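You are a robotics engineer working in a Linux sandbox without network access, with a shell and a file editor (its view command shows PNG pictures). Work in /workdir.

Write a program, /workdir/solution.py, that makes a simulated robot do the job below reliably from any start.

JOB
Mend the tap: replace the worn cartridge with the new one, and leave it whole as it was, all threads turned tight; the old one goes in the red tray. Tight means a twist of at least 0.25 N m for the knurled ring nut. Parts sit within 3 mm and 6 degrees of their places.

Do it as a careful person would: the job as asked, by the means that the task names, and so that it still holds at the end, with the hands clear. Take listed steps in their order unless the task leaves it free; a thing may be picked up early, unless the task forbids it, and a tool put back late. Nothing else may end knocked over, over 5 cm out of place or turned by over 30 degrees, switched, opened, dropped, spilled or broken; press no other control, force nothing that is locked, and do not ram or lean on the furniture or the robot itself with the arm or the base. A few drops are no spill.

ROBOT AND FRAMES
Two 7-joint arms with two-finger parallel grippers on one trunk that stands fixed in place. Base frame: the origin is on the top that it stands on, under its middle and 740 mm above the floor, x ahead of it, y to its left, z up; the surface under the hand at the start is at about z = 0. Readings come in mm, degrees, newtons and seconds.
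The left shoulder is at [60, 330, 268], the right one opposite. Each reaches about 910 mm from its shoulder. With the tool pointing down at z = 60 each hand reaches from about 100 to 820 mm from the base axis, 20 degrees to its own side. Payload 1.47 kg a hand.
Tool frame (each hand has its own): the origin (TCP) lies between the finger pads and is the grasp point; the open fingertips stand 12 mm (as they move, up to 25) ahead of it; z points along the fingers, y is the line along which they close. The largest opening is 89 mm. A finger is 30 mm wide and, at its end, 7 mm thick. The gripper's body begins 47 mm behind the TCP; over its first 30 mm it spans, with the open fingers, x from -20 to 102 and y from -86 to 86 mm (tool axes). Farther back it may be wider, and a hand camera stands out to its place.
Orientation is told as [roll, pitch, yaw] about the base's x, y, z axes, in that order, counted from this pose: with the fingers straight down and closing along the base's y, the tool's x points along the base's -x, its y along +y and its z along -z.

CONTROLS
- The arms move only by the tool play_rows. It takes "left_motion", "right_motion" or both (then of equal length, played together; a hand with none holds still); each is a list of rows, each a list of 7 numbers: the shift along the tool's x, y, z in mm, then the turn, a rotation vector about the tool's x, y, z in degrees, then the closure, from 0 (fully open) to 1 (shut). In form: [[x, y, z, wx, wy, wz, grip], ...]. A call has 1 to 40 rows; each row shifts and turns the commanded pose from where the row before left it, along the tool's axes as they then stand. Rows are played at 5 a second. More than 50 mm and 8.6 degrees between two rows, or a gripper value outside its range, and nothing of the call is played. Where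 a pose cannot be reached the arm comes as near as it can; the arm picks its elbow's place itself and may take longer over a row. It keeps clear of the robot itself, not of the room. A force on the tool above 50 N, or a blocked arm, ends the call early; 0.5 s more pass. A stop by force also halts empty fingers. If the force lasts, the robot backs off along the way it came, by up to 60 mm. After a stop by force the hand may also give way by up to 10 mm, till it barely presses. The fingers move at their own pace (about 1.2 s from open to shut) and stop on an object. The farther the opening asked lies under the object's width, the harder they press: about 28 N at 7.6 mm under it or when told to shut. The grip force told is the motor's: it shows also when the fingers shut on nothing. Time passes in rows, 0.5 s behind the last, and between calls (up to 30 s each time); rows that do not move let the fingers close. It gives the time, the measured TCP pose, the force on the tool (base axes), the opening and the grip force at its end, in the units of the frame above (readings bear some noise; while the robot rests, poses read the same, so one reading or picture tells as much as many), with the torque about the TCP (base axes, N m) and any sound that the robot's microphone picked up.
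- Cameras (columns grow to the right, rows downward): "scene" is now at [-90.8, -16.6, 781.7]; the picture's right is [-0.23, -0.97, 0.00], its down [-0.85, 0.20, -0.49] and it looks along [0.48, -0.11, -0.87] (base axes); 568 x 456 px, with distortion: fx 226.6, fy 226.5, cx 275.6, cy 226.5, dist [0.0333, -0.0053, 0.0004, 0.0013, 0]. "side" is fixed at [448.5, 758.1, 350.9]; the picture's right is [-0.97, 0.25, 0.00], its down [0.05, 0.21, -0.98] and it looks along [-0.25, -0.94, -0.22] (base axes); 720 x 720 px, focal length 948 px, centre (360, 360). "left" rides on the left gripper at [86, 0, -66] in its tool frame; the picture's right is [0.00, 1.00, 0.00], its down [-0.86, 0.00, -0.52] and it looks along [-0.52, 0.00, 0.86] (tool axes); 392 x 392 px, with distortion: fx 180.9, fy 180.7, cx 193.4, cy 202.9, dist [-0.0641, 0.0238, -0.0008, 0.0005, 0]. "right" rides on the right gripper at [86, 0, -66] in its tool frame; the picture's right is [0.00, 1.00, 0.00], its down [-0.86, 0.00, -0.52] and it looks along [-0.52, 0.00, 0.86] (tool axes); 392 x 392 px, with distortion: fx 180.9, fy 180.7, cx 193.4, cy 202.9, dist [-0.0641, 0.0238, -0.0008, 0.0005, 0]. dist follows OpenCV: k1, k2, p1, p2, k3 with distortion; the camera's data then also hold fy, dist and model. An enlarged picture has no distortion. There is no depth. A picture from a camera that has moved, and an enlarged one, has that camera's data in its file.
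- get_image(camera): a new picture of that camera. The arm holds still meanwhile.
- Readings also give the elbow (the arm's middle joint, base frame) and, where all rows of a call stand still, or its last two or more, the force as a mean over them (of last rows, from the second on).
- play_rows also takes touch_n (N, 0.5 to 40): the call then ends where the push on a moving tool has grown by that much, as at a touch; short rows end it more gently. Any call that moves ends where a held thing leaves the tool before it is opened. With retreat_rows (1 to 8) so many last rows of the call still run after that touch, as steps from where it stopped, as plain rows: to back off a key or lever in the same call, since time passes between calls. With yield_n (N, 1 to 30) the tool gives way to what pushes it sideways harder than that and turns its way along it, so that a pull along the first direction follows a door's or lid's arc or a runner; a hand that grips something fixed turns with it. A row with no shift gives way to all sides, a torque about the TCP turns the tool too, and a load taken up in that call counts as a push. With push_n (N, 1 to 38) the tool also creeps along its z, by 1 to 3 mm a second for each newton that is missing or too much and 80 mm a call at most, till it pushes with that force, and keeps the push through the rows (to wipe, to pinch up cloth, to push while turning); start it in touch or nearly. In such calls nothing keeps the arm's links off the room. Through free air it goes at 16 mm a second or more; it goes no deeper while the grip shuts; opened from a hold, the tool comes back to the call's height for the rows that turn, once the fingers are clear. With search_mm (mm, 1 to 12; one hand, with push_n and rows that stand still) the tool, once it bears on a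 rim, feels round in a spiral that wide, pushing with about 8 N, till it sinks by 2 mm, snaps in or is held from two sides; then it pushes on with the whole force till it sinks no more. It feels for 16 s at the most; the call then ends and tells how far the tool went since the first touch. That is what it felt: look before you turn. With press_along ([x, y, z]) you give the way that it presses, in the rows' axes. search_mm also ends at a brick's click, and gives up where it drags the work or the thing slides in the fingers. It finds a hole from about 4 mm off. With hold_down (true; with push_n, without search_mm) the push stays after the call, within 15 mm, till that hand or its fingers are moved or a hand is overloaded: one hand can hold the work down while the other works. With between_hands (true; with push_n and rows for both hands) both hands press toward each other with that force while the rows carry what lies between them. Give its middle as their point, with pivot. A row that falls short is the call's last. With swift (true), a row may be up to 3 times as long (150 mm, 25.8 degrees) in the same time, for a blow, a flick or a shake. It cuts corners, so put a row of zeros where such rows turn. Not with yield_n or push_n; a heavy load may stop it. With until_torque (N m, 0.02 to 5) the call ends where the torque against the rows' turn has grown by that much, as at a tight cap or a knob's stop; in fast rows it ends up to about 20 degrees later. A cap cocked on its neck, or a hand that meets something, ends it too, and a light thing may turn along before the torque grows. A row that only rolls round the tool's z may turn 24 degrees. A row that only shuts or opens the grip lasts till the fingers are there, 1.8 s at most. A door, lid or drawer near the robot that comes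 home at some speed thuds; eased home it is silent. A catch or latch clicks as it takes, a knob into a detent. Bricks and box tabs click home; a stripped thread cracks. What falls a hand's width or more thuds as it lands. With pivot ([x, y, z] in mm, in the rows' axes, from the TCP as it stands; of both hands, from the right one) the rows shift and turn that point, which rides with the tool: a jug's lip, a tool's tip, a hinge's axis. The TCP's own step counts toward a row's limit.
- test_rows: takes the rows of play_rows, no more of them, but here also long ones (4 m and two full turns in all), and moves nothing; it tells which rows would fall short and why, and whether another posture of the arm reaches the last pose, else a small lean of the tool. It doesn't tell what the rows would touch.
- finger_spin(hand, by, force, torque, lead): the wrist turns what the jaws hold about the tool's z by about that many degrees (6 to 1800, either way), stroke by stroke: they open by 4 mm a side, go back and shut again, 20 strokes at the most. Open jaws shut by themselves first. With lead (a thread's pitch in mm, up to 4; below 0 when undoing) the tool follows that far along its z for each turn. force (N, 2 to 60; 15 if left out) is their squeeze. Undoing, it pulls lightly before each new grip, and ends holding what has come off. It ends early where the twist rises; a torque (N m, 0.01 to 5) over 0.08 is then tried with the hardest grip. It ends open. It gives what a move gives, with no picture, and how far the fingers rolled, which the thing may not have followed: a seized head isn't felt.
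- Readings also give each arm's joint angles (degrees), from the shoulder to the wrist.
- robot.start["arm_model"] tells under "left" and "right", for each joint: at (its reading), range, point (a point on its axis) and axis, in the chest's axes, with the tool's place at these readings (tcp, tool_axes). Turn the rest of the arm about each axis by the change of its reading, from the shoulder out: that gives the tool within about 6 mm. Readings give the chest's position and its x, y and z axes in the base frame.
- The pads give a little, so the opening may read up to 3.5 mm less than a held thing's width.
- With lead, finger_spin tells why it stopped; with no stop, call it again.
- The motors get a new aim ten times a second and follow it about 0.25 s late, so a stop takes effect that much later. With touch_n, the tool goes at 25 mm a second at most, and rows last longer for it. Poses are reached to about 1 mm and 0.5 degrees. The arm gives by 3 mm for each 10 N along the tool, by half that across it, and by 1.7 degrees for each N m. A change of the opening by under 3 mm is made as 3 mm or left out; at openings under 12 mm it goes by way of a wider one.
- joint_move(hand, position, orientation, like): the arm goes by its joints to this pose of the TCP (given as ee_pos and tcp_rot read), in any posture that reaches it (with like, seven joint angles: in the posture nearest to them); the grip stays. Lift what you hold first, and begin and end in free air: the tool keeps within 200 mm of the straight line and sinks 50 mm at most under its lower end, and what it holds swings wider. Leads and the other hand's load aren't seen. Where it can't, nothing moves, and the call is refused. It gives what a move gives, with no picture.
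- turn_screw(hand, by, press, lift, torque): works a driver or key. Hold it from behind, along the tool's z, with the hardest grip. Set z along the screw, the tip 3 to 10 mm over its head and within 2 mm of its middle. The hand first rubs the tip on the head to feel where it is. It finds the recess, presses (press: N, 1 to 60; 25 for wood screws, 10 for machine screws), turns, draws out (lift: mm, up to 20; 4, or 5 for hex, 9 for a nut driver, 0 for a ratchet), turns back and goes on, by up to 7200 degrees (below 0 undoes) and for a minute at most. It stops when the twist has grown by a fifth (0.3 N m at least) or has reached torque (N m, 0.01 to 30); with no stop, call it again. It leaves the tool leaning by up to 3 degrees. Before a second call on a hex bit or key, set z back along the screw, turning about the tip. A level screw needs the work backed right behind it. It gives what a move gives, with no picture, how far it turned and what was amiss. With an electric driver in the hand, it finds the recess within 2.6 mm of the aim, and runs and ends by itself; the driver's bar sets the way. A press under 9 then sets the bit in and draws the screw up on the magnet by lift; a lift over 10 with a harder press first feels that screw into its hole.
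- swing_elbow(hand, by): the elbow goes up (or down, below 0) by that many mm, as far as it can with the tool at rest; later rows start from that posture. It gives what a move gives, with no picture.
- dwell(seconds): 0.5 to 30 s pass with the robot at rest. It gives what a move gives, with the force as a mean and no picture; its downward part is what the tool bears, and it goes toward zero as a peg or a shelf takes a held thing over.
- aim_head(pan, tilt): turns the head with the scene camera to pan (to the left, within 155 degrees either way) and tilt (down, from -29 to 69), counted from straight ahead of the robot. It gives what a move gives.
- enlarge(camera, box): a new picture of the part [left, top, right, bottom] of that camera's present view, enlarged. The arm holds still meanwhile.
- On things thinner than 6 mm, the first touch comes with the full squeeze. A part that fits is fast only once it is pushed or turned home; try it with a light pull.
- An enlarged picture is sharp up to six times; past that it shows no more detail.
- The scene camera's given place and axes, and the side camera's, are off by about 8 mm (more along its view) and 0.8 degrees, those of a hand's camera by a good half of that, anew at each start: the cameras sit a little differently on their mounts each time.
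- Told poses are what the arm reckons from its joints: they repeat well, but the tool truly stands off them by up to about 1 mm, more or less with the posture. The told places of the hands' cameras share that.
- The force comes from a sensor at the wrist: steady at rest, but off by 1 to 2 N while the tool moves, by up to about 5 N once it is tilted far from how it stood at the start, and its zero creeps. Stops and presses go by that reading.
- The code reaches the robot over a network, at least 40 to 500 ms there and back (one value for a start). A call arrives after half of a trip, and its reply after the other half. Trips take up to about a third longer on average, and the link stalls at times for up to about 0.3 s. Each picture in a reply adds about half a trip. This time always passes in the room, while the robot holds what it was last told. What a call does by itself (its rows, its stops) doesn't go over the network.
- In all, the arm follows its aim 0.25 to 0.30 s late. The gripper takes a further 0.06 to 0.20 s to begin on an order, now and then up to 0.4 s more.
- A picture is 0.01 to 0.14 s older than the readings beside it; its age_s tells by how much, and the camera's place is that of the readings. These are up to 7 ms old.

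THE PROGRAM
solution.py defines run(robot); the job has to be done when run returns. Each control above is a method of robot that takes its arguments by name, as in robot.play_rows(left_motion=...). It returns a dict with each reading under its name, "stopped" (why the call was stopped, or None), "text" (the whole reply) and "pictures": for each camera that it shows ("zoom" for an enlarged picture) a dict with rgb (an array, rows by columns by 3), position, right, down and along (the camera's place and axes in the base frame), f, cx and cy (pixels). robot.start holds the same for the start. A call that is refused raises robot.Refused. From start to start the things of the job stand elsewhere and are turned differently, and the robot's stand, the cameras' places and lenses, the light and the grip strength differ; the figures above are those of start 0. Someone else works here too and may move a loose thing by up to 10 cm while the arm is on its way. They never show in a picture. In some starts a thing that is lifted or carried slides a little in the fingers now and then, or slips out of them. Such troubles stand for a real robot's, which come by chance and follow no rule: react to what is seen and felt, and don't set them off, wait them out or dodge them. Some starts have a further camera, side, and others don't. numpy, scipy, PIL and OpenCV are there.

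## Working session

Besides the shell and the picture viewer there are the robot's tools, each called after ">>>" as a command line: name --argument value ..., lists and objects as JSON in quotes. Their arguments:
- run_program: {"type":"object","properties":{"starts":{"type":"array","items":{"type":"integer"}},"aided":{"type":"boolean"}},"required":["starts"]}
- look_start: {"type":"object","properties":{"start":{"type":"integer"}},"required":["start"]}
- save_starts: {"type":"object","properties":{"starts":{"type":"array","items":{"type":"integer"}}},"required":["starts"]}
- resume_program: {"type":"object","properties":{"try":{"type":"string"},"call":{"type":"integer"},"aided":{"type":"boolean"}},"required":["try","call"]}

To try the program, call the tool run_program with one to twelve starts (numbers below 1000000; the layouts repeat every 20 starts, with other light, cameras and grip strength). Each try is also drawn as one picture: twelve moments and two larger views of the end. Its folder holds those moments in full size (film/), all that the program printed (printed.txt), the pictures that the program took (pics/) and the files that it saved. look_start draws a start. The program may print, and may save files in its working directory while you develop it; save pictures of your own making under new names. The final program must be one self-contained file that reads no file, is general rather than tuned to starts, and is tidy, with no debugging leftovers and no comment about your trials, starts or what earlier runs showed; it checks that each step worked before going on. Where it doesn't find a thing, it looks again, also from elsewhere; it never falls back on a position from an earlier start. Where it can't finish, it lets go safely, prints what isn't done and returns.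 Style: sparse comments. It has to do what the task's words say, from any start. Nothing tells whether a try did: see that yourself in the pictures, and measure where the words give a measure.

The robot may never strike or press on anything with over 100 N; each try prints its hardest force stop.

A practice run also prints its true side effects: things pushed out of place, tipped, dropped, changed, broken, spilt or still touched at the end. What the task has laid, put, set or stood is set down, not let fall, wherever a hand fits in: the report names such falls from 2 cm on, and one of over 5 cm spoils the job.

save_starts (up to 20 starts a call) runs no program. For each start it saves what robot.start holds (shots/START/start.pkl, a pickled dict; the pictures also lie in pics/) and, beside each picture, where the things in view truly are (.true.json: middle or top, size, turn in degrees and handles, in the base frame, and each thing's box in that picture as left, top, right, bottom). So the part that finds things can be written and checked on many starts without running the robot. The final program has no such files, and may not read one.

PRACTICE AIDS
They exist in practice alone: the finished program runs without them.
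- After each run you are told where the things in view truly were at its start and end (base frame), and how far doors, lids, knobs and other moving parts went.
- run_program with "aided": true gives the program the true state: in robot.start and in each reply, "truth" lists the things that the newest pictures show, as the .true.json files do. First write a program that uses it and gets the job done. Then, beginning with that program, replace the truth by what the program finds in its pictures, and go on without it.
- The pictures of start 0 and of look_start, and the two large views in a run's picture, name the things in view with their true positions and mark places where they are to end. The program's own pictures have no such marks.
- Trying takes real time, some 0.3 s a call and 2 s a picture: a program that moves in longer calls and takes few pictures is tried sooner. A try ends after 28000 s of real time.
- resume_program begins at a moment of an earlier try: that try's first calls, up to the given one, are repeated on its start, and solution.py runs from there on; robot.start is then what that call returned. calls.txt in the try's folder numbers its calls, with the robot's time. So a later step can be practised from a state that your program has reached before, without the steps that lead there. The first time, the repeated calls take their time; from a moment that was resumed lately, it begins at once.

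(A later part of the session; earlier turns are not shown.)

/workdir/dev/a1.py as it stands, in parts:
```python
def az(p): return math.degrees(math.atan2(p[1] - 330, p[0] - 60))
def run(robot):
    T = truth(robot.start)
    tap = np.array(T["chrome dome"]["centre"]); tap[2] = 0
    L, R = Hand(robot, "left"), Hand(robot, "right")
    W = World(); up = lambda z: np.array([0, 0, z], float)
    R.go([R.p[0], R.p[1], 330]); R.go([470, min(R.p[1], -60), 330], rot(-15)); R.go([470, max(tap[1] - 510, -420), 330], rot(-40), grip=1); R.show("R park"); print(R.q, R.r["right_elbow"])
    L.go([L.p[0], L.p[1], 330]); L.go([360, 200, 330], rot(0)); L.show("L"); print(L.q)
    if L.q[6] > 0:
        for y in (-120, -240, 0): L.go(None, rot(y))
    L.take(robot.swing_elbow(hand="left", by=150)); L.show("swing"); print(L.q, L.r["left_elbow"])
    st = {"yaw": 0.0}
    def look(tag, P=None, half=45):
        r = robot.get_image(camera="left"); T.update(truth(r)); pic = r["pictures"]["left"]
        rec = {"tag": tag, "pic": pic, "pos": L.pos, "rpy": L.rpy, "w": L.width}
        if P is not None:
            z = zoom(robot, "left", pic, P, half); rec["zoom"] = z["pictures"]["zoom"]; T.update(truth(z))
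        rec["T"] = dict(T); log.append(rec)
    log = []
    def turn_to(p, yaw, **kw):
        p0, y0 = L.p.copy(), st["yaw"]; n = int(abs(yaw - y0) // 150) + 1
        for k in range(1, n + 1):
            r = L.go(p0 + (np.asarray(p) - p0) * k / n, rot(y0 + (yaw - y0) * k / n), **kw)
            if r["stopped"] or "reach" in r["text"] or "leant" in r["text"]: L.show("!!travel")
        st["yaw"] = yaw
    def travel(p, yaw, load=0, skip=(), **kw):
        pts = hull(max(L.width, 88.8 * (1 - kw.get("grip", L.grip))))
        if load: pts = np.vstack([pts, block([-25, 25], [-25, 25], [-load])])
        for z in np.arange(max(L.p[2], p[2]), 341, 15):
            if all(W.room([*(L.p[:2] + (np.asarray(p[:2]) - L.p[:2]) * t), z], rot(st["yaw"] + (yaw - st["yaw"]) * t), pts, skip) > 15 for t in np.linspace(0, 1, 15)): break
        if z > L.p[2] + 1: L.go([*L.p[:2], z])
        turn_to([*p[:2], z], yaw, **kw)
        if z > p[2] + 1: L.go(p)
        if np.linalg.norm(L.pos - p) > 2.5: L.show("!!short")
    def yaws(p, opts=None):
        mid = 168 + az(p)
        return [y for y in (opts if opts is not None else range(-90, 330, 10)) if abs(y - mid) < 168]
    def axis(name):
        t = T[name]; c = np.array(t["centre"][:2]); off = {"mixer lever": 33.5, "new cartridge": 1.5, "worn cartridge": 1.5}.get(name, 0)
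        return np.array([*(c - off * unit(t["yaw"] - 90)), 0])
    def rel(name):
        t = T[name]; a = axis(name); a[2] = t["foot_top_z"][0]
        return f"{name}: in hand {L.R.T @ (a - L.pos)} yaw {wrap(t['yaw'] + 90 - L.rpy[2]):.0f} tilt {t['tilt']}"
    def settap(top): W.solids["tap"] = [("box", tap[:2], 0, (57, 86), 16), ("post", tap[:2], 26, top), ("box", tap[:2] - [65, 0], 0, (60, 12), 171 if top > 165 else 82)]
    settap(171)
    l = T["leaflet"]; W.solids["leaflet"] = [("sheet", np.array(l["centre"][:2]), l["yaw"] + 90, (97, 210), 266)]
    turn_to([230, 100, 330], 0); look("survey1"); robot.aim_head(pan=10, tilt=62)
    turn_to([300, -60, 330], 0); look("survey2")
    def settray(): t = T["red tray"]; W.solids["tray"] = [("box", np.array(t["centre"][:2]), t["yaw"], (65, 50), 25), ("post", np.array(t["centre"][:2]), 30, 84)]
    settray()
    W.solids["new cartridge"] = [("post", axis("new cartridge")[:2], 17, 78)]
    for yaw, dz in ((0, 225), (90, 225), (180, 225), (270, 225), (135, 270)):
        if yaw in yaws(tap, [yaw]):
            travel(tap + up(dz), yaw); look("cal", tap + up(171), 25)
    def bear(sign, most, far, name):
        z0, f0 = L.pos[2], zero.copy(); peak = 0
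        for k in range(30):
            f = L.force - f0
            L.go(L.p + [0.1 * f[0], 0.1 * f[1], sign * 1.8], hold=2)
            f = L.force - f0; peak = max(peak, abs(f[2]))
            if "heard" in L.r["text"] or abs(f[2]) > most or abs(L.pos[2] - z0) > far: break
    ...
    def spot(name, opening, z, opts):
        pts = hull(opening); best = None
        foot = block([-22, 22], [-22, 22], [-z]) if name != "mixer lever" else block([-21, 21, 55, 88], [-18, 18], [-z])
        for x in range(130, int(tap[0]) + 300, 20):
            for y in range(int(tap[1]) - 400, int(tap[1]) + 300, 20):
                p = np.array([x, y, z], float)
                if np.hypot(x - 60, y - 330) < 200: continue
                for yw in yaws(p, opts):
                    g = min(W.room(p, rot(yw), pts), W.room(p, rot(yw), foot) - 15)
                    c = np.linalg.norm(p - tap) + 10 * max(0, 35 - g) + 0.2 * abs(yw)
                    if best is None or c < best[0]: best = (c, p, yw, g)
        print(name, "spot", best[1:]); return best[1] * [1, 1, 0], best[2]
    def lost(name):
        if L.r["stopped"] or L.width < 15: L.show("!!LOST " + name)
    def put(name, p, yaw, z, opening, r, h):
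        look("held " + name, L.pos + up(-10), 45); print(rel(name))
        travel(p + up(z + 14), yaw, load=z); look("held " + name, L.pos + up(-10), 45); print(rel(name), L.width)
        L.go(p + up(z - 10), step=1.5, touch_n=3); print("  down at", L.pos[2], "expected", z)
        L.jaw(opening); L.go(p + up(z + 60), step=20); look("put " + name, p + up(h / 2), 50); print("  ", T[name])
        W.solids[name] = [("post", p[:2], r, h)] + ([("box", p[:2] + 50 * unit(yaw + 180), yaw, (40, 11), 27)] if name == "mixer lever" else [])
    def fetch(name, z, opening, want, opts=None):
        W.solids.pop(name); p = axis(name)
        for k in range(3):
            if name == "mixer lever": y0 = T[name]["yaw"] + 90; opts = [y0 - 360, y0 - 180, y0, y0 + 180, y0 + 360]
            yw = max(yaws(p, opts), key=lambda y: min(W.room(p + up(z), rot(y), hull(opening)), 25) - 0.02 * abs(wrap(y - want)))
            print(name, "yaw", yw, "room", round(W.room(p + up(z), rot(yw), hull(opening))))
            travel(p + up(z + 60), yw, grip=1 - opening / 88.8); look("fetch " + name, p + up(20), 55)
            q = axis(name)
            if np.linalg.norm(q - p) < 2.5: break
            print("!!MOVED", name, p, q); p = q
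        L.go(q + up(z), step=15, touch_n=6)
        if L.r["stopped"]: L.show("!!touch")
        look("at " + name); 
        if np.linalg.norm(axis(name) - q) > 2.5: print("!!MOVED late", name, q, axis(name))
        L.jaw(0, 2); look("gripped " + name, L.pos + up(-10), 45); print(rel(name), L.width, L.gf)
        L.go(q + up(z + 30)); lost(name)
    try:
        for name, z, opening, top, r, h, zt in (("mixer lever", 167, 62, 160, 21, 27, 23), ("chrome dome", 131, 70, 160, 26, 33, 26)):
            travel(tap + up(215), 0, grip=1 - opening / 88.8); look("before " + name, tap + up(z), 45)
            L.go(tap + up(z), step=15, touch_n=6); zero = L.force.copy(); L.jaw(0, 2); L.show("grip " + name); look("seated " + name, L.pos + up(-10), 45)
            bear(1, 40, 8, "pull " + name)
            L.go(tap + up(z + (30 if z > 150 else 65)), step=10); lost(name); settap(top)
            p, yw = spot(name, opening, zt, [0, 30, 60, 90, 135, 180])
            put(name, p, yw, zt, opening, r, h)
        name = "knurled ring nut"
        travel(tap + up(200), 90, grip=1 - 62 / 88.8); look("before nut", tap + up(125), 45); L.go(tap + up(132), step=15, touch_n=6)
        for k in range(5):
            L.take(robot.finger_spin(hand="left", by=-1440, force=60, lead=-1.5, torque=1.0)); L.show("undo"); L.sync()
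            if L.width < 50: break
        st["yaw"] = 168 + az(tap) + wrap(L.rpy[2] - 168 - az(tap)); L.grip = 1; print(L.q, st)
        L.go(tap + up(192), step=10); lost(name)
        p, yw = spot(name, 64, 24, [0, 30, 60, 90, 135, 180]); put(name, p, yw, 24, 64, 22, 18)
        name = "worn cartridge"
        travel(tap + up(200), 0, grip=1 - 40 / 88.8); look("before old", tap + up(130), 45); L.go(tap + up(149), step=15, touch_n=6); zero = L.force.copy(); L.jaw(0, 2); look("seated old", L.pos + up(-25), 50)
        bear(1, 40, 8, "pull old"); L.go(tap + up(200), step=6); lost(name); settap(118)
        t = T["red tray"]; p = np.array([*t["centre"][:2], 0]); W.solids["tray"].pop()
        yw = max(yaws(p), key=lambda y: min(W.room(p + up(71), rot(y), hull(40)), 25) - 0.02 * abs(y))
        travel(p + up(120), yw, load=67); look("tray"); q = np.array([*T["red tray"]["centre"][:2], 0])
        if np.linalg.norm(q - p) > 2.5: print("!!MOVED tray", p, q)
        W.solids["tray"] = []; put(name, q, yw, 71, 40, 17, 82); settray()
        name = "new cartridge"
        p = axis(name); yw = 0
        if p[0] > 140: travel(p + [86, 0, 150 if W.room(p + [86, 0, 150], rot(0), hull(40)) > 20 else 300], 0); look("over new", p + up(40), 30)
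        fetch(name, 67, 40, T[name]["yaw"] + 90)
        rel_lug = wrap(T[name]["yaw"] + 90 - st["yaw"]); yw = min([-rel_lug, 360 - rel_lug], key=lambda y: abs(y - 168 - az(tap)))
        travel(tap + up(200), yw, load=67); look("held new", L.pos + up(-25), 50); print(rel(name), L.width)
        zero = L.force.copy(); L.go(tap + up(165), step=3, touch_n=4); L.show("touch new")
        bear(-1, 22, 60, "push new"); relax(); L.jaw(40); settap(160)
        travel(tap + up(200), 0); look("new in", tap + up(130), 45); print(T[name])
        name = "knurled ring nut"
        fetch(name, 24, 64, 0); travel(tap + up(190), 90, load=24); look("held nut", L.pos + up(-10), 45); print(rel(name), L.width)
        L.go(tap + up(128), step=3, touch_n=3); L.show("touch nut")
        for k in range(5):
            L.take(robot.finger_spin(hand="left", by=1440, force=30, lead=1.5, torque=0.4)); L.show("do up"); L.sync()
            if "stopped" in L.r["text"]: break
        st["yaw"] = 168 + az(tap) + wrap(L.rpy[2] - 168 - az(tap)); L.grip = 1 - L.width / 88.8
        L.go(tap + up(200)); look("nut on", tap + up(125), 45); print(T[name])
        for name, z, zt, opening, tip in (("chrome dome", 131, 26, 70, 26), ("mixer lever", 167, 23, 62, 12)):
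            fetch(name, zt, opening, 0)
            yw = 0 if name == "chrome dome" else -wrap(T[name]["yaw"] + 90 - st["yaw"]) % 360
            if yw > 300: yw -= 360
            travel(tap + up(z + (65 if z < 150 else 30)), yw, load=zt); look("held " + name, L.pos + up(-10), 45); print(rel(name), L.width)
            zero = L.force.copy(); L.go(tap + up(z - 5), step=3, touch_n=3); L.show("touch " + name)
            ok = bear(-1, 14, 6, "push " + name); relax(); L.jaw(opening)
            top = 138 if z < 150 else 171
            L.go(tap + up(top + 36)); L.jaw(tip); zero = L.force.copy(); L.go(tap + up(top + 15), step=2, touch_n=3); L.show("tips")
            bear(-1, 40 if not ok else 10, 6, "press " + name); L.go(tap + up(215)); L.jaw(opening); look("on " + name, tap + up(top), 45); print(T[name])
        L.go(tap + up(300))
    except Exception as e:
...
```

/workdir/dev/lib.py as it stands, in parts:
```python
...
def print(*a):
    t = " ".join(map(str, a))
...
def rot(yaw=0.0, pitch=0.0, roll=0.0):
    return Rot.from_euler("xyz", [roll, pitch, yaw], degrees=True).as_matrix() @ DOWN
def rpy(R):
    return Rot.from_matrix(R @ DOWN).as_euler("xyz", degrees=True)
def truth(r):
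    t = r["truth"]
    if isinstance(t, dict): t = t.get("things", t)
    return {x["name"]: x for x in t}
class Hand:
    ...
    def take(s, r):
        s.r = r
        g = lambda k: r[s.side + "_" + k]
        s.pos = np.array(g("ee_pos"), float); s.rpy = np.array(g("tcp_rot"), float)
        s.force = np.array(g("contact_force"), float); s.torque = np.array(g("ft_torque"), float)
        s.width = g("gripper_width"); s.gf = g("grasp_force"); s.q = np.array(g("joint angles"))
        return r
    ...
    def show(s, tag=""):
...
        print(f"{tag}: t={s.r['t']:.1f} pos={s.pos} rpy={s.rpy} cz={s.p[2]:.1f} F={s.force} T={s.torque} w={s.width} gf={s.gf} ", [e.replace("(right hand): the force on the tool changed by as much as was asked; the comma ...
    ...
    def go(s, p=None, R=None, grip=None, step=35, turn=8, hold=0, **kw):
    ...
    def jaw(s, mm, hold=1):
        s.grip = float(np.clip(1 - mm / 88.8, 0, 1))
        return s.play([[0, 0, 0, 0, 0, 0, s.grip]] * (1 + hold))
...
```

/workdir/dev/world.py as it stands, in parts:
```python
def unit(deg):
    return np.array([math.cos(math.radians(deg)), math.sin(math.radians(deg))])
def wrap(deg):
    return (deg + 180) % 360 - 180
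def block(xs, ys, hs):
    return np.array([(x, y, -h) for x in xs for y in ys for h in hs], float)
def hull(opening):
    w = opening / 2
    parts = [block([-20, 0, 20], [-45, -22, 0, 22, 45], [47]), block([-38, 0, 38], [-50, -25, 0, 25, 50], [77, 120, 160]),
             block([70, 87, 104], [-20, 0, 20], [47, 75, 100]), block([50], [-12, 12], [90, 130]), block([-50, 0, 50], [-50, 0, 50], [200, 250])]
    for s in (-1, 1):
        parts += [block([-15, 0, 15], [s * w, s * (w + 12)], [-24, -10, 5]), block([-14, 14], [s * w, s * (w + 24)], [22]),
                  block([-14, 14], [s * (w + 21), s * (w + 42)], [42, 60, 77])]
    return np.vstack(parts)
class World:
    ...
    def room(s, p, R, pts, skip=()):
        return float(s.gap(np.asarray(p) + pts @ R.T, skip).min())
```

View /workdir/runs/014_start1/film.png

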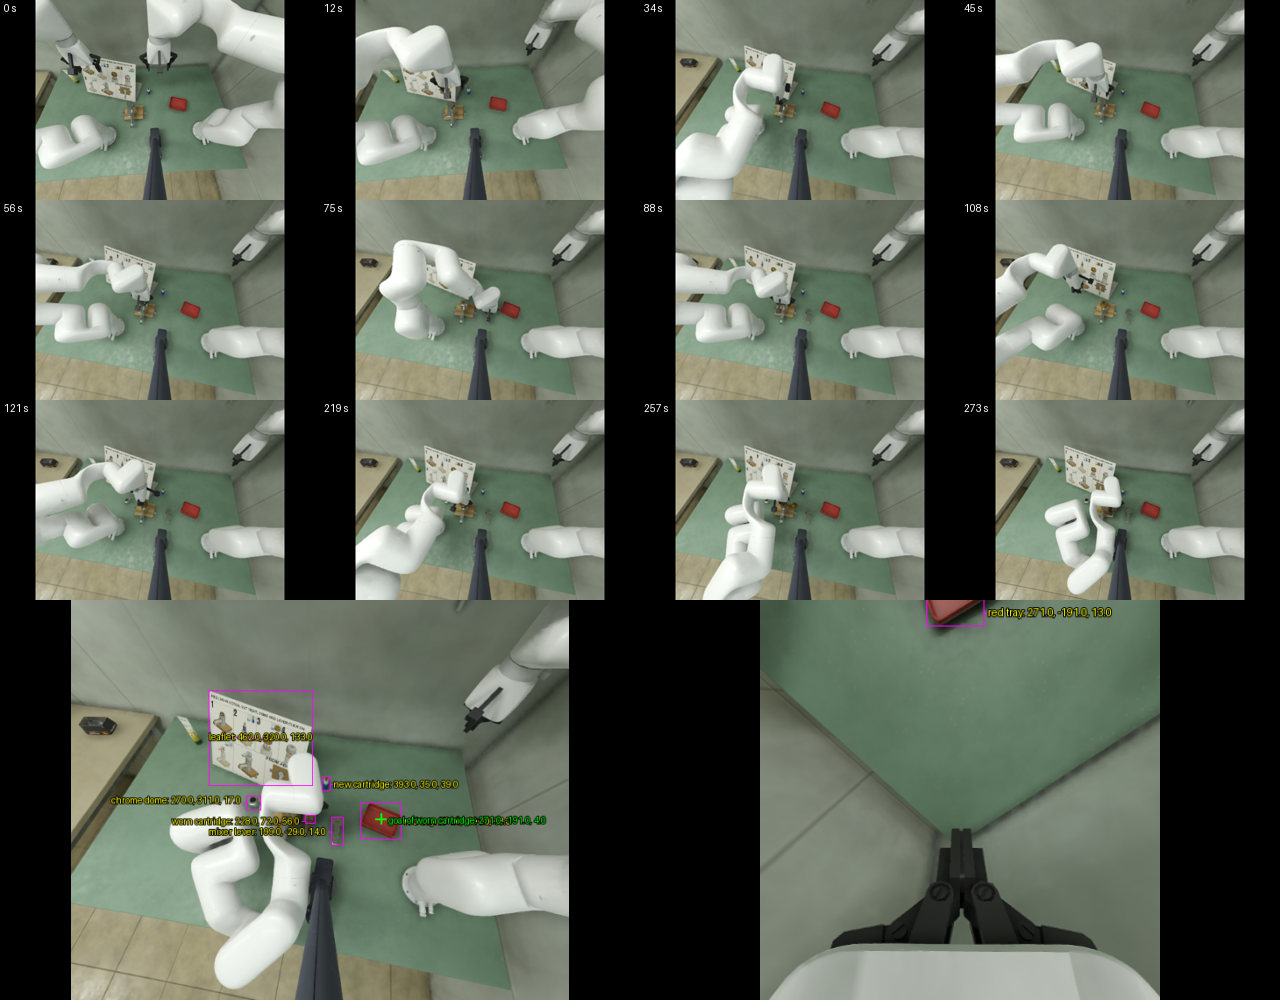

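```bash
cd /workdir; python3 - <<'E'
s=open('dev/a1.py').read()
def rep(a,b,n=1):
    global s
    assert s.count(a)>=1,a
    s=s.replace(a,b)
rep('''    L.go([L.p[0], L.p[1], 330]); L.go([360, 200, 330], rot(0)); L.show("L"); print(L.q)
    if L.q[6] > 0:
        for y in (-120, -240, 0): L.go(None, rot(y))
    L.take(robot.swing_elbow(hand="left", by=150)); L.show("swing"); print(L.q, L.r["left_elbow"])
    st = {"yaw": 0.0}
''','''    L.go([L.p[0], L.p[1], 330])
    y = L.q[6] + 180 + az(L.pos); st = {"yaw": y + wrap(L.rpy[2] - y)}; print("yaw0", st, L.q)
    def elbow():
        e = np.array(L.r["left_elbow"][:2]) - [60, 330]; off = e @ unit(az(L.pos) + 90)
        if abs(off) > 70:
            L.take(robot.swing_elbow(hand="left", by=150)); e = np.array(L.r["left_elbow"][:2]) - [60, 330]
            print("  elbow", round(off), "->", round(e @ unit(az(L.pos) + 90)), L.q, L.pos - L.p)
''')
rep('''        st["yaw"] = yaw
''','''        st["yaw"] = yaw; elbow()
''')
rep('''mid = 168 + az(p)''','''mid = 180 + az(p)''')
rep('''abs(y - mid) < 168''','''abs(y - mid) < 140''')
rep('''turn_to([230, 100, 330], 0); look("survey1"); robot.aim_head(pan=10, tilt=62)
    turn_to([300, -60, 330], 0); look("survey2")''','''turn_to([300, 100, 330], 20); look("survey1"); robot.aim_head(pan=10, tilt=62)
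    turn_to([230, -20, 330], 0); look("survey2")
    mid = 180 + az(tap); front = max(0, mid - 125)''')
rep('''for yaw, dz in ((0, 225), (90, 225), (180, 225), (270, 225), (135, 270)):
        if yaw in yaws(tap, [yaw]):''','''for yaw, dz in ((mid - 120, 290), (mid - 120, 205), (mid, 205), (mid + 120, 205), (mid + 60, 290)):
        if True:''')
rep('''0.2 * abs(yw)''','''0.2 * abs(yw - 180 - az(p))''')
rep('''[0, 30, 60, 90, 135, 180]''','''range(0, 330, 30)''')
rep('''for y in range(int(tap[1]) - 400, int(tap[1]) + 300, 20):''','''for y in range(int(tap[1]) - 360, int(tap[1]) + 200, 20):''')
rep('''np.hypot(x - 60, y - 330) < 200''','''np.hypot(x - 60, y - 330) < 240''')
rep('''if L.r["stopped"] or L.width < 15: L.show("!!LOST " + name)''','''if L.r["stopped"] or L.width < 15:
            L.show("!!LOST " + name); robot.dwell(seconds=2); look("lost"); T.update(truth(robot.get_image(camera="scene"))); print("!!", T[name]); raise RuntimeError("lost")''')
rep('''if r["stopped"] or "reach" in r["text"] or "leant" in r["text"]: L.show("!!travel")''','''if r["stopped"] or "reach" in r["text"] or "leant" in r["text"]: L.show("!!travel"); print(L.q)
            if r["stopped"]: lost(st.get("held", "mixer lever"))''')
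rep('''        if z > L.p[2] + 1: L.go([*L.p[:2], z])
''','''        if z > L.p[2] + 1:
            if L.go([*L.p[:2], z])["stopped"]: lost(st["held"])
''')
rep('''        if z > p[2] + 1: L.go(p)
''','''        if z > p[2] + 1:
            if L.go(p)["stopped"]: lost(st["held"])
''')
rep('''L.show("!!short")''','''L.show("!!short"); raise RuntimeError("short")''')
rep('''        look("held " + name, L.pos + up(-10), 45); print(rel(name))
''','''        st["held"] = name; look("held " + name, L.pos + up(-10), 45); print(rel(name))
''')
rep('''        W.solids.pop(name); p = axis(name)''','''        st["held"] = name; W.solids.pop(name); p = axis(name)''')
rep('''0.02 * abs(wrap(y - want))''','''0.02 * abs(y - 180 - az(p))''')
rep('''travel(tap + up(215), 0, grip=1 - opening / 88.8); look("before " + name''','''st["held"] = name; travel(tap + up(215), 180, grip=1 - opening / 88.8); look("before " + name''')
a=s.index('        travel(tap + up(200), 90, grip=1 - 62'); b=s.index('        L.go(tap + up(192), step=10)')
s=s[:a]+'''        st["held"] = name
        travel(tap + up(200), mid - 80, grip=1 - 62 / 88.8); look("before nut", tap + up(125), 45); L.go(tap + up(132), step=15, touch_n=6)
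        z = 132.0
        for k in range(12):
            turn_to(tap + up(z), mid - 80, turn=23); zero = L.force.copy(); L.jaw(0, 1); f1 = L.force - zero
            z += 160 / 360 * 1.5
            L.go(tap + up(z - 0.33), rot(mid)); t1 = L.torque.copy(); L.go(tap + up(z), rot(mid + 80)); st["yaw"] = mid + 80; f2 = L.force - zero
            z0 = L.pos[2]; L.go(tap + up(z + 2.5), hold=2); f3 = L.force - zero; rise = L.pos[2] - z0
            T.update(truth(robot.get_image(camera="left"))) if k in (0, 5, 6, 7, 8) else None
            print("undo", k, f1, t1, f2, f3, round(rise, 1), L.width, T[name]["yaw"], T[name]["foot_top_z"], "heard" in L.r["text"])
            if rise > 1.5 and f3[2] > -2.2: break
            L.go(tap + up(z)); L.jaw(56, 0)
'''+s[b:]
rep('''travel(tap + up(200), 0, grip=1 - 40 / 88.8); look("before old"''','''st["held"] = name; travel(tap + up(200), front, grip=1 - 40 / 88.8); look("before old"''')
rep('''0.02 * abs(y))''','''0.02 * abs(y - 180 - az(p)))''')
rep('''if p[0] > 140: travel(p + [86, 0, 150 if W.room(p + [86, 0, 150], rot(0), hull(40)) > 20 else 300], 0); look("over new", p + up(40), 30)''','''yw = 180 + az(p); q = p + [*(86 * unit(yw)), 0]; travel(q + up(150 if W.room(q + up(150), rot(yw), hull(40)) > 20 else 300), yw); look("over new", p + up(40), 30)''')
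rep('''yw = min([-rel_lug, 360 - rel_lug], key=lambda y: abs(y - 168 - az(tap)))''','''yw = mid + float(np.clip(wrap(-rel_lug - mid), -165, 165))''')
rep('''travel(tap + up(200), 0); look("new in"''','''travel(tap + up(200), front); look("new in"''')
a=s.index('        fetch(name, 24, 64, 0); travel'); b=s.index('        L.go(tap + up(200)); look("nut on"')
s=s[:a]+'''        fetch(name, 24, 64, 0); travel(tap + up(190), mid + 80, load=24); look("held nut", L.pos + up(-10), 45); print(rel(name), L.width)
        zero = L.force.copy(); L.go(tap + up(128), step=3, touch_n=3); L.show("touch nut")
        z = L.pos[2]; hits = 0
        for k in range(14):
            if k: turn_to(tap + up(z), mid + 80, turn=23); zero = L.force.copy(); L.jaw(0, 1)
            z0 = L.pos[2]
            for y in (mid, mid - 80):
                L.go(tap + up(z - 1.5 - (mid + 80 - y) / 240), rot(y), until_torque=0.25, turn=6)
                if L.r["stopped"]: break
            st["yaw"] = mid + wrap(L.rpy[2] - mid); z += L.pos[2] - z0 if k == 0 else -(mid + 80 - st["yaw"]) / 240
            stop = L.r["stopped"]
            print("do up", k, L.force - zero, L.torque, L.pos, round(st["yaw"] - mid), L.width, stop, "heard" in L.r["text"])
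            if stop:
                for j in range(4):
                    st["yaw"] -= 1; L.go(None, rot(st["yaw"]), hold=2); print("   snug", L.torque, round(wrap(L.rpy[2] - mid), 1))
                    if L.torque[2] > 0.38: break
            L.go(tap + up(L.pos[2]), rot(L.rpy[2])); L.jaw(56, 0)
            if stop and j < 3: break
'''+s[b:]
rep('''yw = 0 if name == "chrome dome" else -wrap(T[name]["yaw"] + 90 - st["yaw"]) % 360
            if yw > 300: yw -= 360''','''yw = mid + wrap(-wrap(T[name]["yaw"] + 90 - st["yaw"]) - mid) if name != "chrome dome" else 180''')
rep('''opts = [y0 - 360, y0 - 180, y0, y0 + 180, y0 + 360]''','''opts = [y0 - 180, y0 + 180, y0 + 540]''')
rep('''foot = block([-22, 22], [-22, 22], [-z]) if name != "mixer lever" else block([-21, 21, 55, 88], [-18, 18], [-z])''','''foot = block([-22, 22], [-22, 22], [-z]) if name != "mixer lever" else block([21, -21, -55, -88], [-18, 18], [-z])''')
rep('''50 * unit(yaw + 180)''','''50 * unit(yaw)''')
open('dev/a2.py','w').write(s)
E
./mk dev/world.py dev/a2.py
```

```text
(no output)
```

>>> run_program --starts '[3,8]' --aided true

```text
start 3: the program ran to its end; ended at 274 s after 150 calls; force stops 0; side effects: tp nut is still touched; picture: runs/015_start3/film.png
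truly, at the start (base frame, mm): new cartridge middle [249.0, 61.0, 39.0], turned -167.0 degrees; chrome dome middle [170.0, 150.0, 122.0], turned -90.0 degrees; mixer lever middle [136.0, 150.0, 158.0], turned -90.0 degrees; scrap top [257.0, -53.0, 4.0], turned -102.0 degrees; red tray middle [257.0, -53.0, 13.0], turned -102.0 degrees; leaflet middle [445.0, 312.0, 133.0], turned -70.0 degrees
truly, at the end (base frame, mm): new cartridge middle [249.0, 61.0, 39.0], turned -167.0 degrees; knurled ring nut middle [129.0, -69.0, 22.0], turned -101.0 degrees; chrome dome middle [390.0, -11.0, 17.0], turned -90.0 degrees; mixer lever middle [310.0, 157.0, 14.0], turned 0.0 degrees; worn cartridge middle [168.0, 150.0, 121.0], turned -90.0 degrees; scrap top [257.0, -53.0, 4.0], turned -102.0 degrees; red tray middle [257.0, -53.0, 13.0], turned -102.0 degrees

start 8: the program ran to its end; ended at 97 s after 82 calls; force stops 0; side effects: none; picture: runs/015_start8/film.png
truly, at the start (base frame, mm): new cartridge middle [165.0, 116.0, 39.0], turned -72.0 degrees; chrome dome middle [270.0, 250.0, 122.0], turned -90.0 degrees; mixer lever middle [236.0, 250.0, 158.0], turned -90.0 degrees; worn cartridge middle [268.0, 250.0, 121.0], turned -90.0 degrees; scrap top [357.0, 55.0, 4.0], turned -83.0 degrees; leaflet middle [511.0, 395.0, 133.0], turned -87.0 degrees; red tray middle [357.0, 55.0, 13.0], turned -83.0 degrees
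truly, at the end (base frame, mm): new cartridge middle [165.0, 116.0, 39.0], turned -72.0 degrees; knurled ring nut middle [270.0, 250.0, 117.0], turned -90.0 degrees; chrome dome middle [428.0, 48.0, 26.0], turned 114.0 degrees; mixer lever middle [257.0, 430.0, 14.0], turned -90.0 degrees; worn cartridge middle [268.0, 250.0, 121.0], turned -90.0 degrees; scrap top [356.0, 55.0, 4.0], turned -83.0 degrees; red tray middle [356.0, 55.0, 13.0], turned -83.0 degrees
```

```bash
cd /workdir; for s in 3; do sed -e 's/rpy=\[[^]]*\] //; s/the commanded pose is now the measured one//; s/knurled ring //; s/  */ /g' runs/015_start$s/log.txt | cut -c1-190; done; grep '!!' runs/015_start8/log.txt | cut -c1-300
```

```text
R park: t=7.1 pos=[ 471. -358.4 330.2] cz=330.0 F=[-0.1 0.1 -0.1] T=[-0.01 -0.02 0. ] w=0.0 gf=22.4 
[ 19.1 -14. -20.2 113.9 -4.8 79.3 -139.9] [43.9, -354.8, 564.0]
yaw0 {'yaw': np.float64(7.105427357601002e-15)} [ 61.7 -69.1 -23.5 140.9 -22.7 105.2 -133.4]
 elbow -83 -> -41 [ 49.5 -57. 7.2 160.2 6.1 76.7 -6.7] [ 0.1 -0.2 0.1]
 elbow -189 -> -49 [ 47.6 -57.3 8.7 160.3 7.4 76.8 112.1] [ 0.1 -0.4 0. ]
grip mixer lever: t=62.2 pos=[169.9 149.9 167.4] cz=167.0 F=[-0.2 0.2 0.2] T=[-0.04 -0.01 0. ] w=41.8 gf=27.3 
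pull mixer lever k=2 peak=7.7 moved=4.6: t=68.5 pos=[170.4 149.3 172. ] cz=172.4 F=[-2.8 1.4 -1.1] T=[0.01 0.02 0.01] w=41.8 gf=27.6 ['heard: pop']
mixer lever spot (array([310., 190., 23.]), 270, 26.047876448150134)
mixer lever: in hand [ 0.1 -0.1 23.2] yaw -180 tilt 0
mixer lever: in hand [ 0.8 -0.6 23.6] yaw -180 tilt 0 41.8
 down at 24.2 expected 23
 {'mixer lever', 'centre': [310.0, 157.0, 14.0], 'yaw': 0.0, 'tilt': 0, 'foot_top_z': [0.0, 27.0]}
grip chrome dome: t=103.2 pos=[169.6 149.7 131.2] cz=131.0 F=[-0.2 -0.3 0.4] T=[ 0.06 -0.01 0.01] w=50.4 gf=27.7 
pull chrome dome k=3 peak=11.6 moved=7.0: t=111.2 pos=[170.1 148.8 138.2] cz=138.2 F=[ 0.1 0. -0.1] T=[0. 0.02 0. ] w=50.4 gf=27.8 ['heard: pop']
chrome dome spot (array([390., -10., 26.]), 180, 34.994746698720945)
chrome dome: in hand [ 0.3 -0.1 26.4] yaw 180 tilt 0
chrome dome: in hand [ 0.1 0.2 25.9] yaw 180 tilt 0 50.4
 down at 26.2 expected 26
 {'chrome dome', 'centre': [390.0, -11.0, 17.0], 'yaw': -90.0, 'tilt': 0, 'foot_top_z': [0.0, 33.0]}
 elbow 101 -> 76 [ 75.3 -58.1 -14.3 163.2 -12.6 74.6 -67.5] [0.1 0.7 0.1]
undo 0 [ 1.5 -4.9 0.2] [-0.12 0. 0.04] [-4. -4.9 1.1] [-1.9 -9.4 -6.1] 0.1 45.4 71.0 [109.0, 127.0] False
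undo 1 [ 5.8 -1.1 0.4] [ 0.19 -0.07 0. ] [-3. -7. 0.1] [-3.2 -5.4 0.1] 0.2 43.6 71.0 [109.0, 127.0] False
undo 2 [ 0.6 -1.3 0.1] [-0.03 -0.09 -0.02] [-4.8 -1.9 2.4] [-2.2 -6.5 -5.5] 0.0 44.6 71.0 [109.0, 127.0] False
undo 3 [ 2.2 -4.8 -0.3] [ 0.06 0. -0.03] [-1.6 -2.3 0. ] [ 0.7 -5. -3.9] 0.3 44.6 71.0 [109.0, 127.0] False
undo 4 [ 2.2 -5.6 -0.1] [ 0.05 -0.06 -0.04] [-4.1 -0.5 3.2] [-2.3 -6.1 -5. ] -0.9 43.6 71.0 [109.0, 127.0] False
undo 5 [ 1.6 -3.4 -0.2] [-0.06 -0.05 -0.05] [-3.4 -2.8 0.5] [-2.5 -2.6 -2.4] -0.3 44.6 151.0 [112.0, 130.0] False
undo 6 [-1.3 -2.4 0. ] [ 0.2 -0.01 -0.05] [ 0.4 -0.7 -0.2] [ 0.1 -0.6 -1.1] 1.8 44.6 -49.0 [114.0, 132.0] False
nut spot (array([130., -70., 24.]), 150, 27.968629314549176)
nut: in hand [-0.08 -0.35 20.1 ] yaw -160 tilt 0
!!short: t=274.0 pos=[128.4 -68.7 33.1] cz=38.0 F=[-0.1 -0.6 -0.8] T=[ 0.09 -0.01 0. ] w=44.6 gf=26.9 
!!EXC in run
 p, yw = spot(name, 64, 24, range(0, 330, 30)); put(name, p, yw, 24, 64, 22, 18)
 ~~~^^^^^^^^^^^^^^^^^^^^^^^^^^^^^
 File "solution.py", line 198, in put
 travel(p + up(z + 14), yaw, load=z); look("held " + name, L.pos + up(-10), 45); print(rel(name), L.width)
 ~~~~~~^^^^^^^^^^^^^^^^^^^^^^^^^^^^^
 File "solution.py", line 149, in travel
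 if np.linalg.norm(L.pos - p) > 2.5: L.show("!!short"); raise RuntimeError("short")
 ^^^^^^^^^^^^^^^^^^^^^^^^^^^
RuntimeError: short

!!travel: t=94.5 pos=[216.6  50.5 211.3] rpy=[  0.   -0.1 125.7] cz=211.3 F=[-0.3  0.1 -0.1] T=[-0.03 -0.02 -0.01] w=31.9 gf=1.4  ['heard: thud', 'stopped in row 8 (left hand): the held thing left the tool; the commanded pose is now the measured one']
!!LOST chrome dome: t=94.5 pos=[216.6  50.5 211.3] rpy=[  0.   -0.1 125.7] cz=211.3 F=[-0.3  0.1 -0.1] T=[-0.03 -0.02 -0.01] w=31.9 gf=1.4  ['heard: thud', 'stopped in row 8 (left hand): the held thing left the tool; the commanded pose is now the measured one']
!! {'chrome dome', 'centre': [428.0, 48.0, 26.0], 'yaw': 114.0, 'tilt': 111, 'foot_top_z': [-12.0, 65.0]}
!!EXC ], yaw, **kw)
    L.show("!!LOST " + name); robot.dwell(seconds=2); look("lost"); T.update(truth(robot.get_image(camera="scene"))); print("!!", T[name]); raise RuntimeError("lost")
```

```bash
cd /workdir; ls; ls runs; cat mk; cat dev/lib.py; cat dev/world.py
```

```text
dev
mk
mont.py
pics
runs
shots
show.py
solution.py
start0
002_start2
003_start1
004_start1
005_start1
006_start1
007_start1
008_start1
009_start1
010_start1
011_start12
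011_start15
011_start2
011_start8
012_start12
012_start15
012_start2
012_start8
013_start2
014_start0
014_start1
014_start10
014_start3
014_start4
014_start5
014_start6
014_start7
014_start8
014_start9
015_start3
015_start8
#!/bin/sh
cat /workdir/dev/lib.py "$@" > /workdir/solution.py
import math, pickle
import numpy as np, cv2
from scipy.spatial.transform import Rotation as Rot
import builtins, re
def print(*a):
    t = " ".join(map(str, a))
    t = re.sub(r"\((left|right) hand\): the force on the tool changed[^\"']*row's line, as far along as the tool got", "TOUCH", t)
    t = re.sub(r"'name': |'size': \[[^]]*\], ", "", t)
    open("log.txt", "a").write(t + "\n")
np.set_printoptions(precision=2, suppress=True, linewidth=160)
DOWN = np.diag([-1.0, 1.0, -1.0])
def rot(yaw=0.0, pitch=0.0, roll=0.0):
    return Rot.from_euler("xyz", [roll, pitch, yaw], degrees=True).as_matrix() @ DOWN
def rpy(R):
    return Rot.from_matrix(R @ DOWN).as_euler("xyz", degrees=True)
def truth(r):
    t = r["truth"]
    if isinstance(t, dict): t = t.get("things", t)
    return {x["name"]: x for x in t}
class Hand:
    def __init__(s, robot, side):
        s.robot, s.side = robot, side
        s.take(robot.start); s.sync(); s.grip = max(0, 1 - s.width / 88.8)
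    def take(s, r):
        s.r = r
        g = lambda k: r[s.side + "_" + k]
        s.pos = np.array(g("ee_pos"), float); s.rpy = np.array(g("tcp_rot"), float)
        s.force = np.array(g("contact_force"), float); s.torque = np.array(g("ft_torque"), float)
        s.width = g("gripper_width"); s.gf = g("grasp_force"); s.q = np.array(g("joint angles"))
        return r
    def sync(s):
        s.p = s.pos.copy(); s.R = rot(s.rpy[2], s.rpy[1], s.rpy[0])
    def show(s, tag=""):
        extra = [l for l in s.r["text"].split("\n") if not l.startswith(("t:", "left_", "right_", "chest", "head", "left j", "right j"))]
        print(f"{tag}: t={s.r['t']:.1f} pos={s.pos} rpy={s.rpy} cz={s.p[2]:.1f} F={s.force} T={s.torque} w={s.width} gf={s.gf} ", [e.replace("(right hand): the force on the tool changed by as much as was asked; the commanded pose now lies on the row's line, as far along as the tool got","TOUCH")[:260] for e in extra] or "")
    def rows(s, p, R, grip, step, turn):
        d = np.asarray(p, float) - s.p
        w = Rot.from_matrix(s.R.T @ R).as_rotvec()
        n = max(1, math.ceil(max(np.linalg.norm(d) / step, np.degrees(np.linalg.norm(w)) / turn)))
        out, Rk = [], s.R
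        for k in range(n):
            out.append([*map(float, Rk.T @ d / n), *map(float, np.degrees(w / n)), grip])
            Rk = Rk @ Rot.from_rotvec(w / n).as_matrix()
        return out
    def play(s, rows, **kw):
        return s.take(s.robot.play_rows(**{s.side + "_motion": rows}, **kw))
    def go(s, p=None, R=None, grip=None, step=35, turn=8, hold=0, **kw):
        p = s.p if p is None else np.asarray(p, float); R = s.R if R is None else R
        if grip is not None: s.grip = grip
        rows = s.rows(p, R, s.grip, step, turn) + [[0, 0, 0, 0, 0, 0, s.grip]] * hold
        for i in range(0, len(rows), 40):
            r = s.play(rows[i:i + 40], **kw)
            if r["stopped"]:
                s.sync(); return r
        s.p, s.R = p.copy(), R
        return r
    def jaw(s, mm, hold=1):
        s.grip = float(np.clip(1 - mm / 88.8, 0, 1))
        return s.play([[0, 0, 0, 0, 0, 0, s.grip]] * (1 + hold))
def project(pic, P):
    d = np.asarray(P, float) - pic["position"]
    x, y, z = d @ pic["right"], d @ pic["down"], d @ pic["along"]
    x, y = x / z, y / z
    if "dist" in pic:
        k1, k2, p1, p2, k3 = pic["dist"]; r2 = x * x + y * y; g = 1 + k1 * r2 + k2 * r2 ** 2 + k3 * r2 ** 3
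        x, y = x * g + 2 * p1 * x * y + p2 * (r2 + 2 * x * x), y * g + p1 * (r2 + 2 * y * y) + 2 * p2 * x * y
    return np.stack([pic["f"] * x + pic["cx"], pic.get("fy", pic["f"]) * y + pic["cy"]], -1)
def zoom(robot, cam, pic, P, half):
    u, v = project(pic, P); h = half * pic["f"] / ((np.asarray(P) - pic["position"]) @ pic["along"])
    return robot.enlarge(camera=cam, box=[int(u - h), int(v - h), int(u + h), int(v + h)])

def unit(deg):
    return np.array([math.cos(math.radians(deg)), math.sin(math.radians(deg))])
def wrap(deg):
    return (deg + 180) % 360 - 180
def block(xs, ys, hs):
    return np.array([(x, y, -h) for x in xs for y in ys for h in hs], float)
def hull(opening):
    w = opening / 2
    parts = [block([-20, 0, 20], [-45, -22, 0, 22, 45], [47]), block([-38, 0, 38], [-50, -25, 0, 25, 50], [77, 120, 160]),
             block([70, 87, 104], [-20, 0, 20], [47, 75, 100]), block([50], [-12, 12], [90, 130]), block([-50, 0, 50], [-50, 0, 50], [200, 250])]
    for s in (-1, 1):
        parts += [block([-15, 0, 15], [s * w, s * (w + 12)], [-24, -10, 5]), block([-14, 14], [s * w, s * (w + 24)], [22]),
                  block([-14, 14], [s * (w + 21), s * (w + 42)], [42, 60, 77])]
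    return np.vstack(parts)
class World:
    def __init__(s):
        s.solids = {"robot": [("post", (60, 330), 66, 340), ("post", (60, -330), 66, 340), ("post", (0, 0), 54, 45),
                              ("box", (0, 0), 0, (80, 28), 110), ("box", (-40, 0), 0, (55, 25), 800)]}
    def gap(s, P, skip=()):
        best = np.full(P.shape[:-1], 1e3)
        for name, solids in s.solids.items():
            if name in skip: continue
            for kind, c, *rest in solids:
                d = P[..., :2] - c
                if kind == "post":
                    flat = np.linalg.norm(d, axis=-1) - rest[0]
                else:
                    a, b = d @ unit(rest[0]), d @ unit(rest[0] + 90)
                    ea, eb = np.abs(a) - rest[1][0], np.abs(b) - rest[1][1]
                    flat = np.hypot(np.maximum(ea, 0), np.maximum(eb, 0)) + np.minimum(np.maximum(ea, eb), 0)
                up = P[..., 2] - rest[-1]
                g = np.hypot(np.maximum(flat, 0), np.maximum(up, 0)) + np.minimum(np.maximum(flat, up), 0)
                if kind == "sheet":
                    g = np.maximum(g, P[..., 2] * 0.451 - (a + rest[1][0]) * 0.892)
                best = np.minimum(best, g)
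        return best
    def room(s, p, R, pts, skip=()):
        return float(s.gap(np.asarray(p) + pts @ R.T, skip).min())
```

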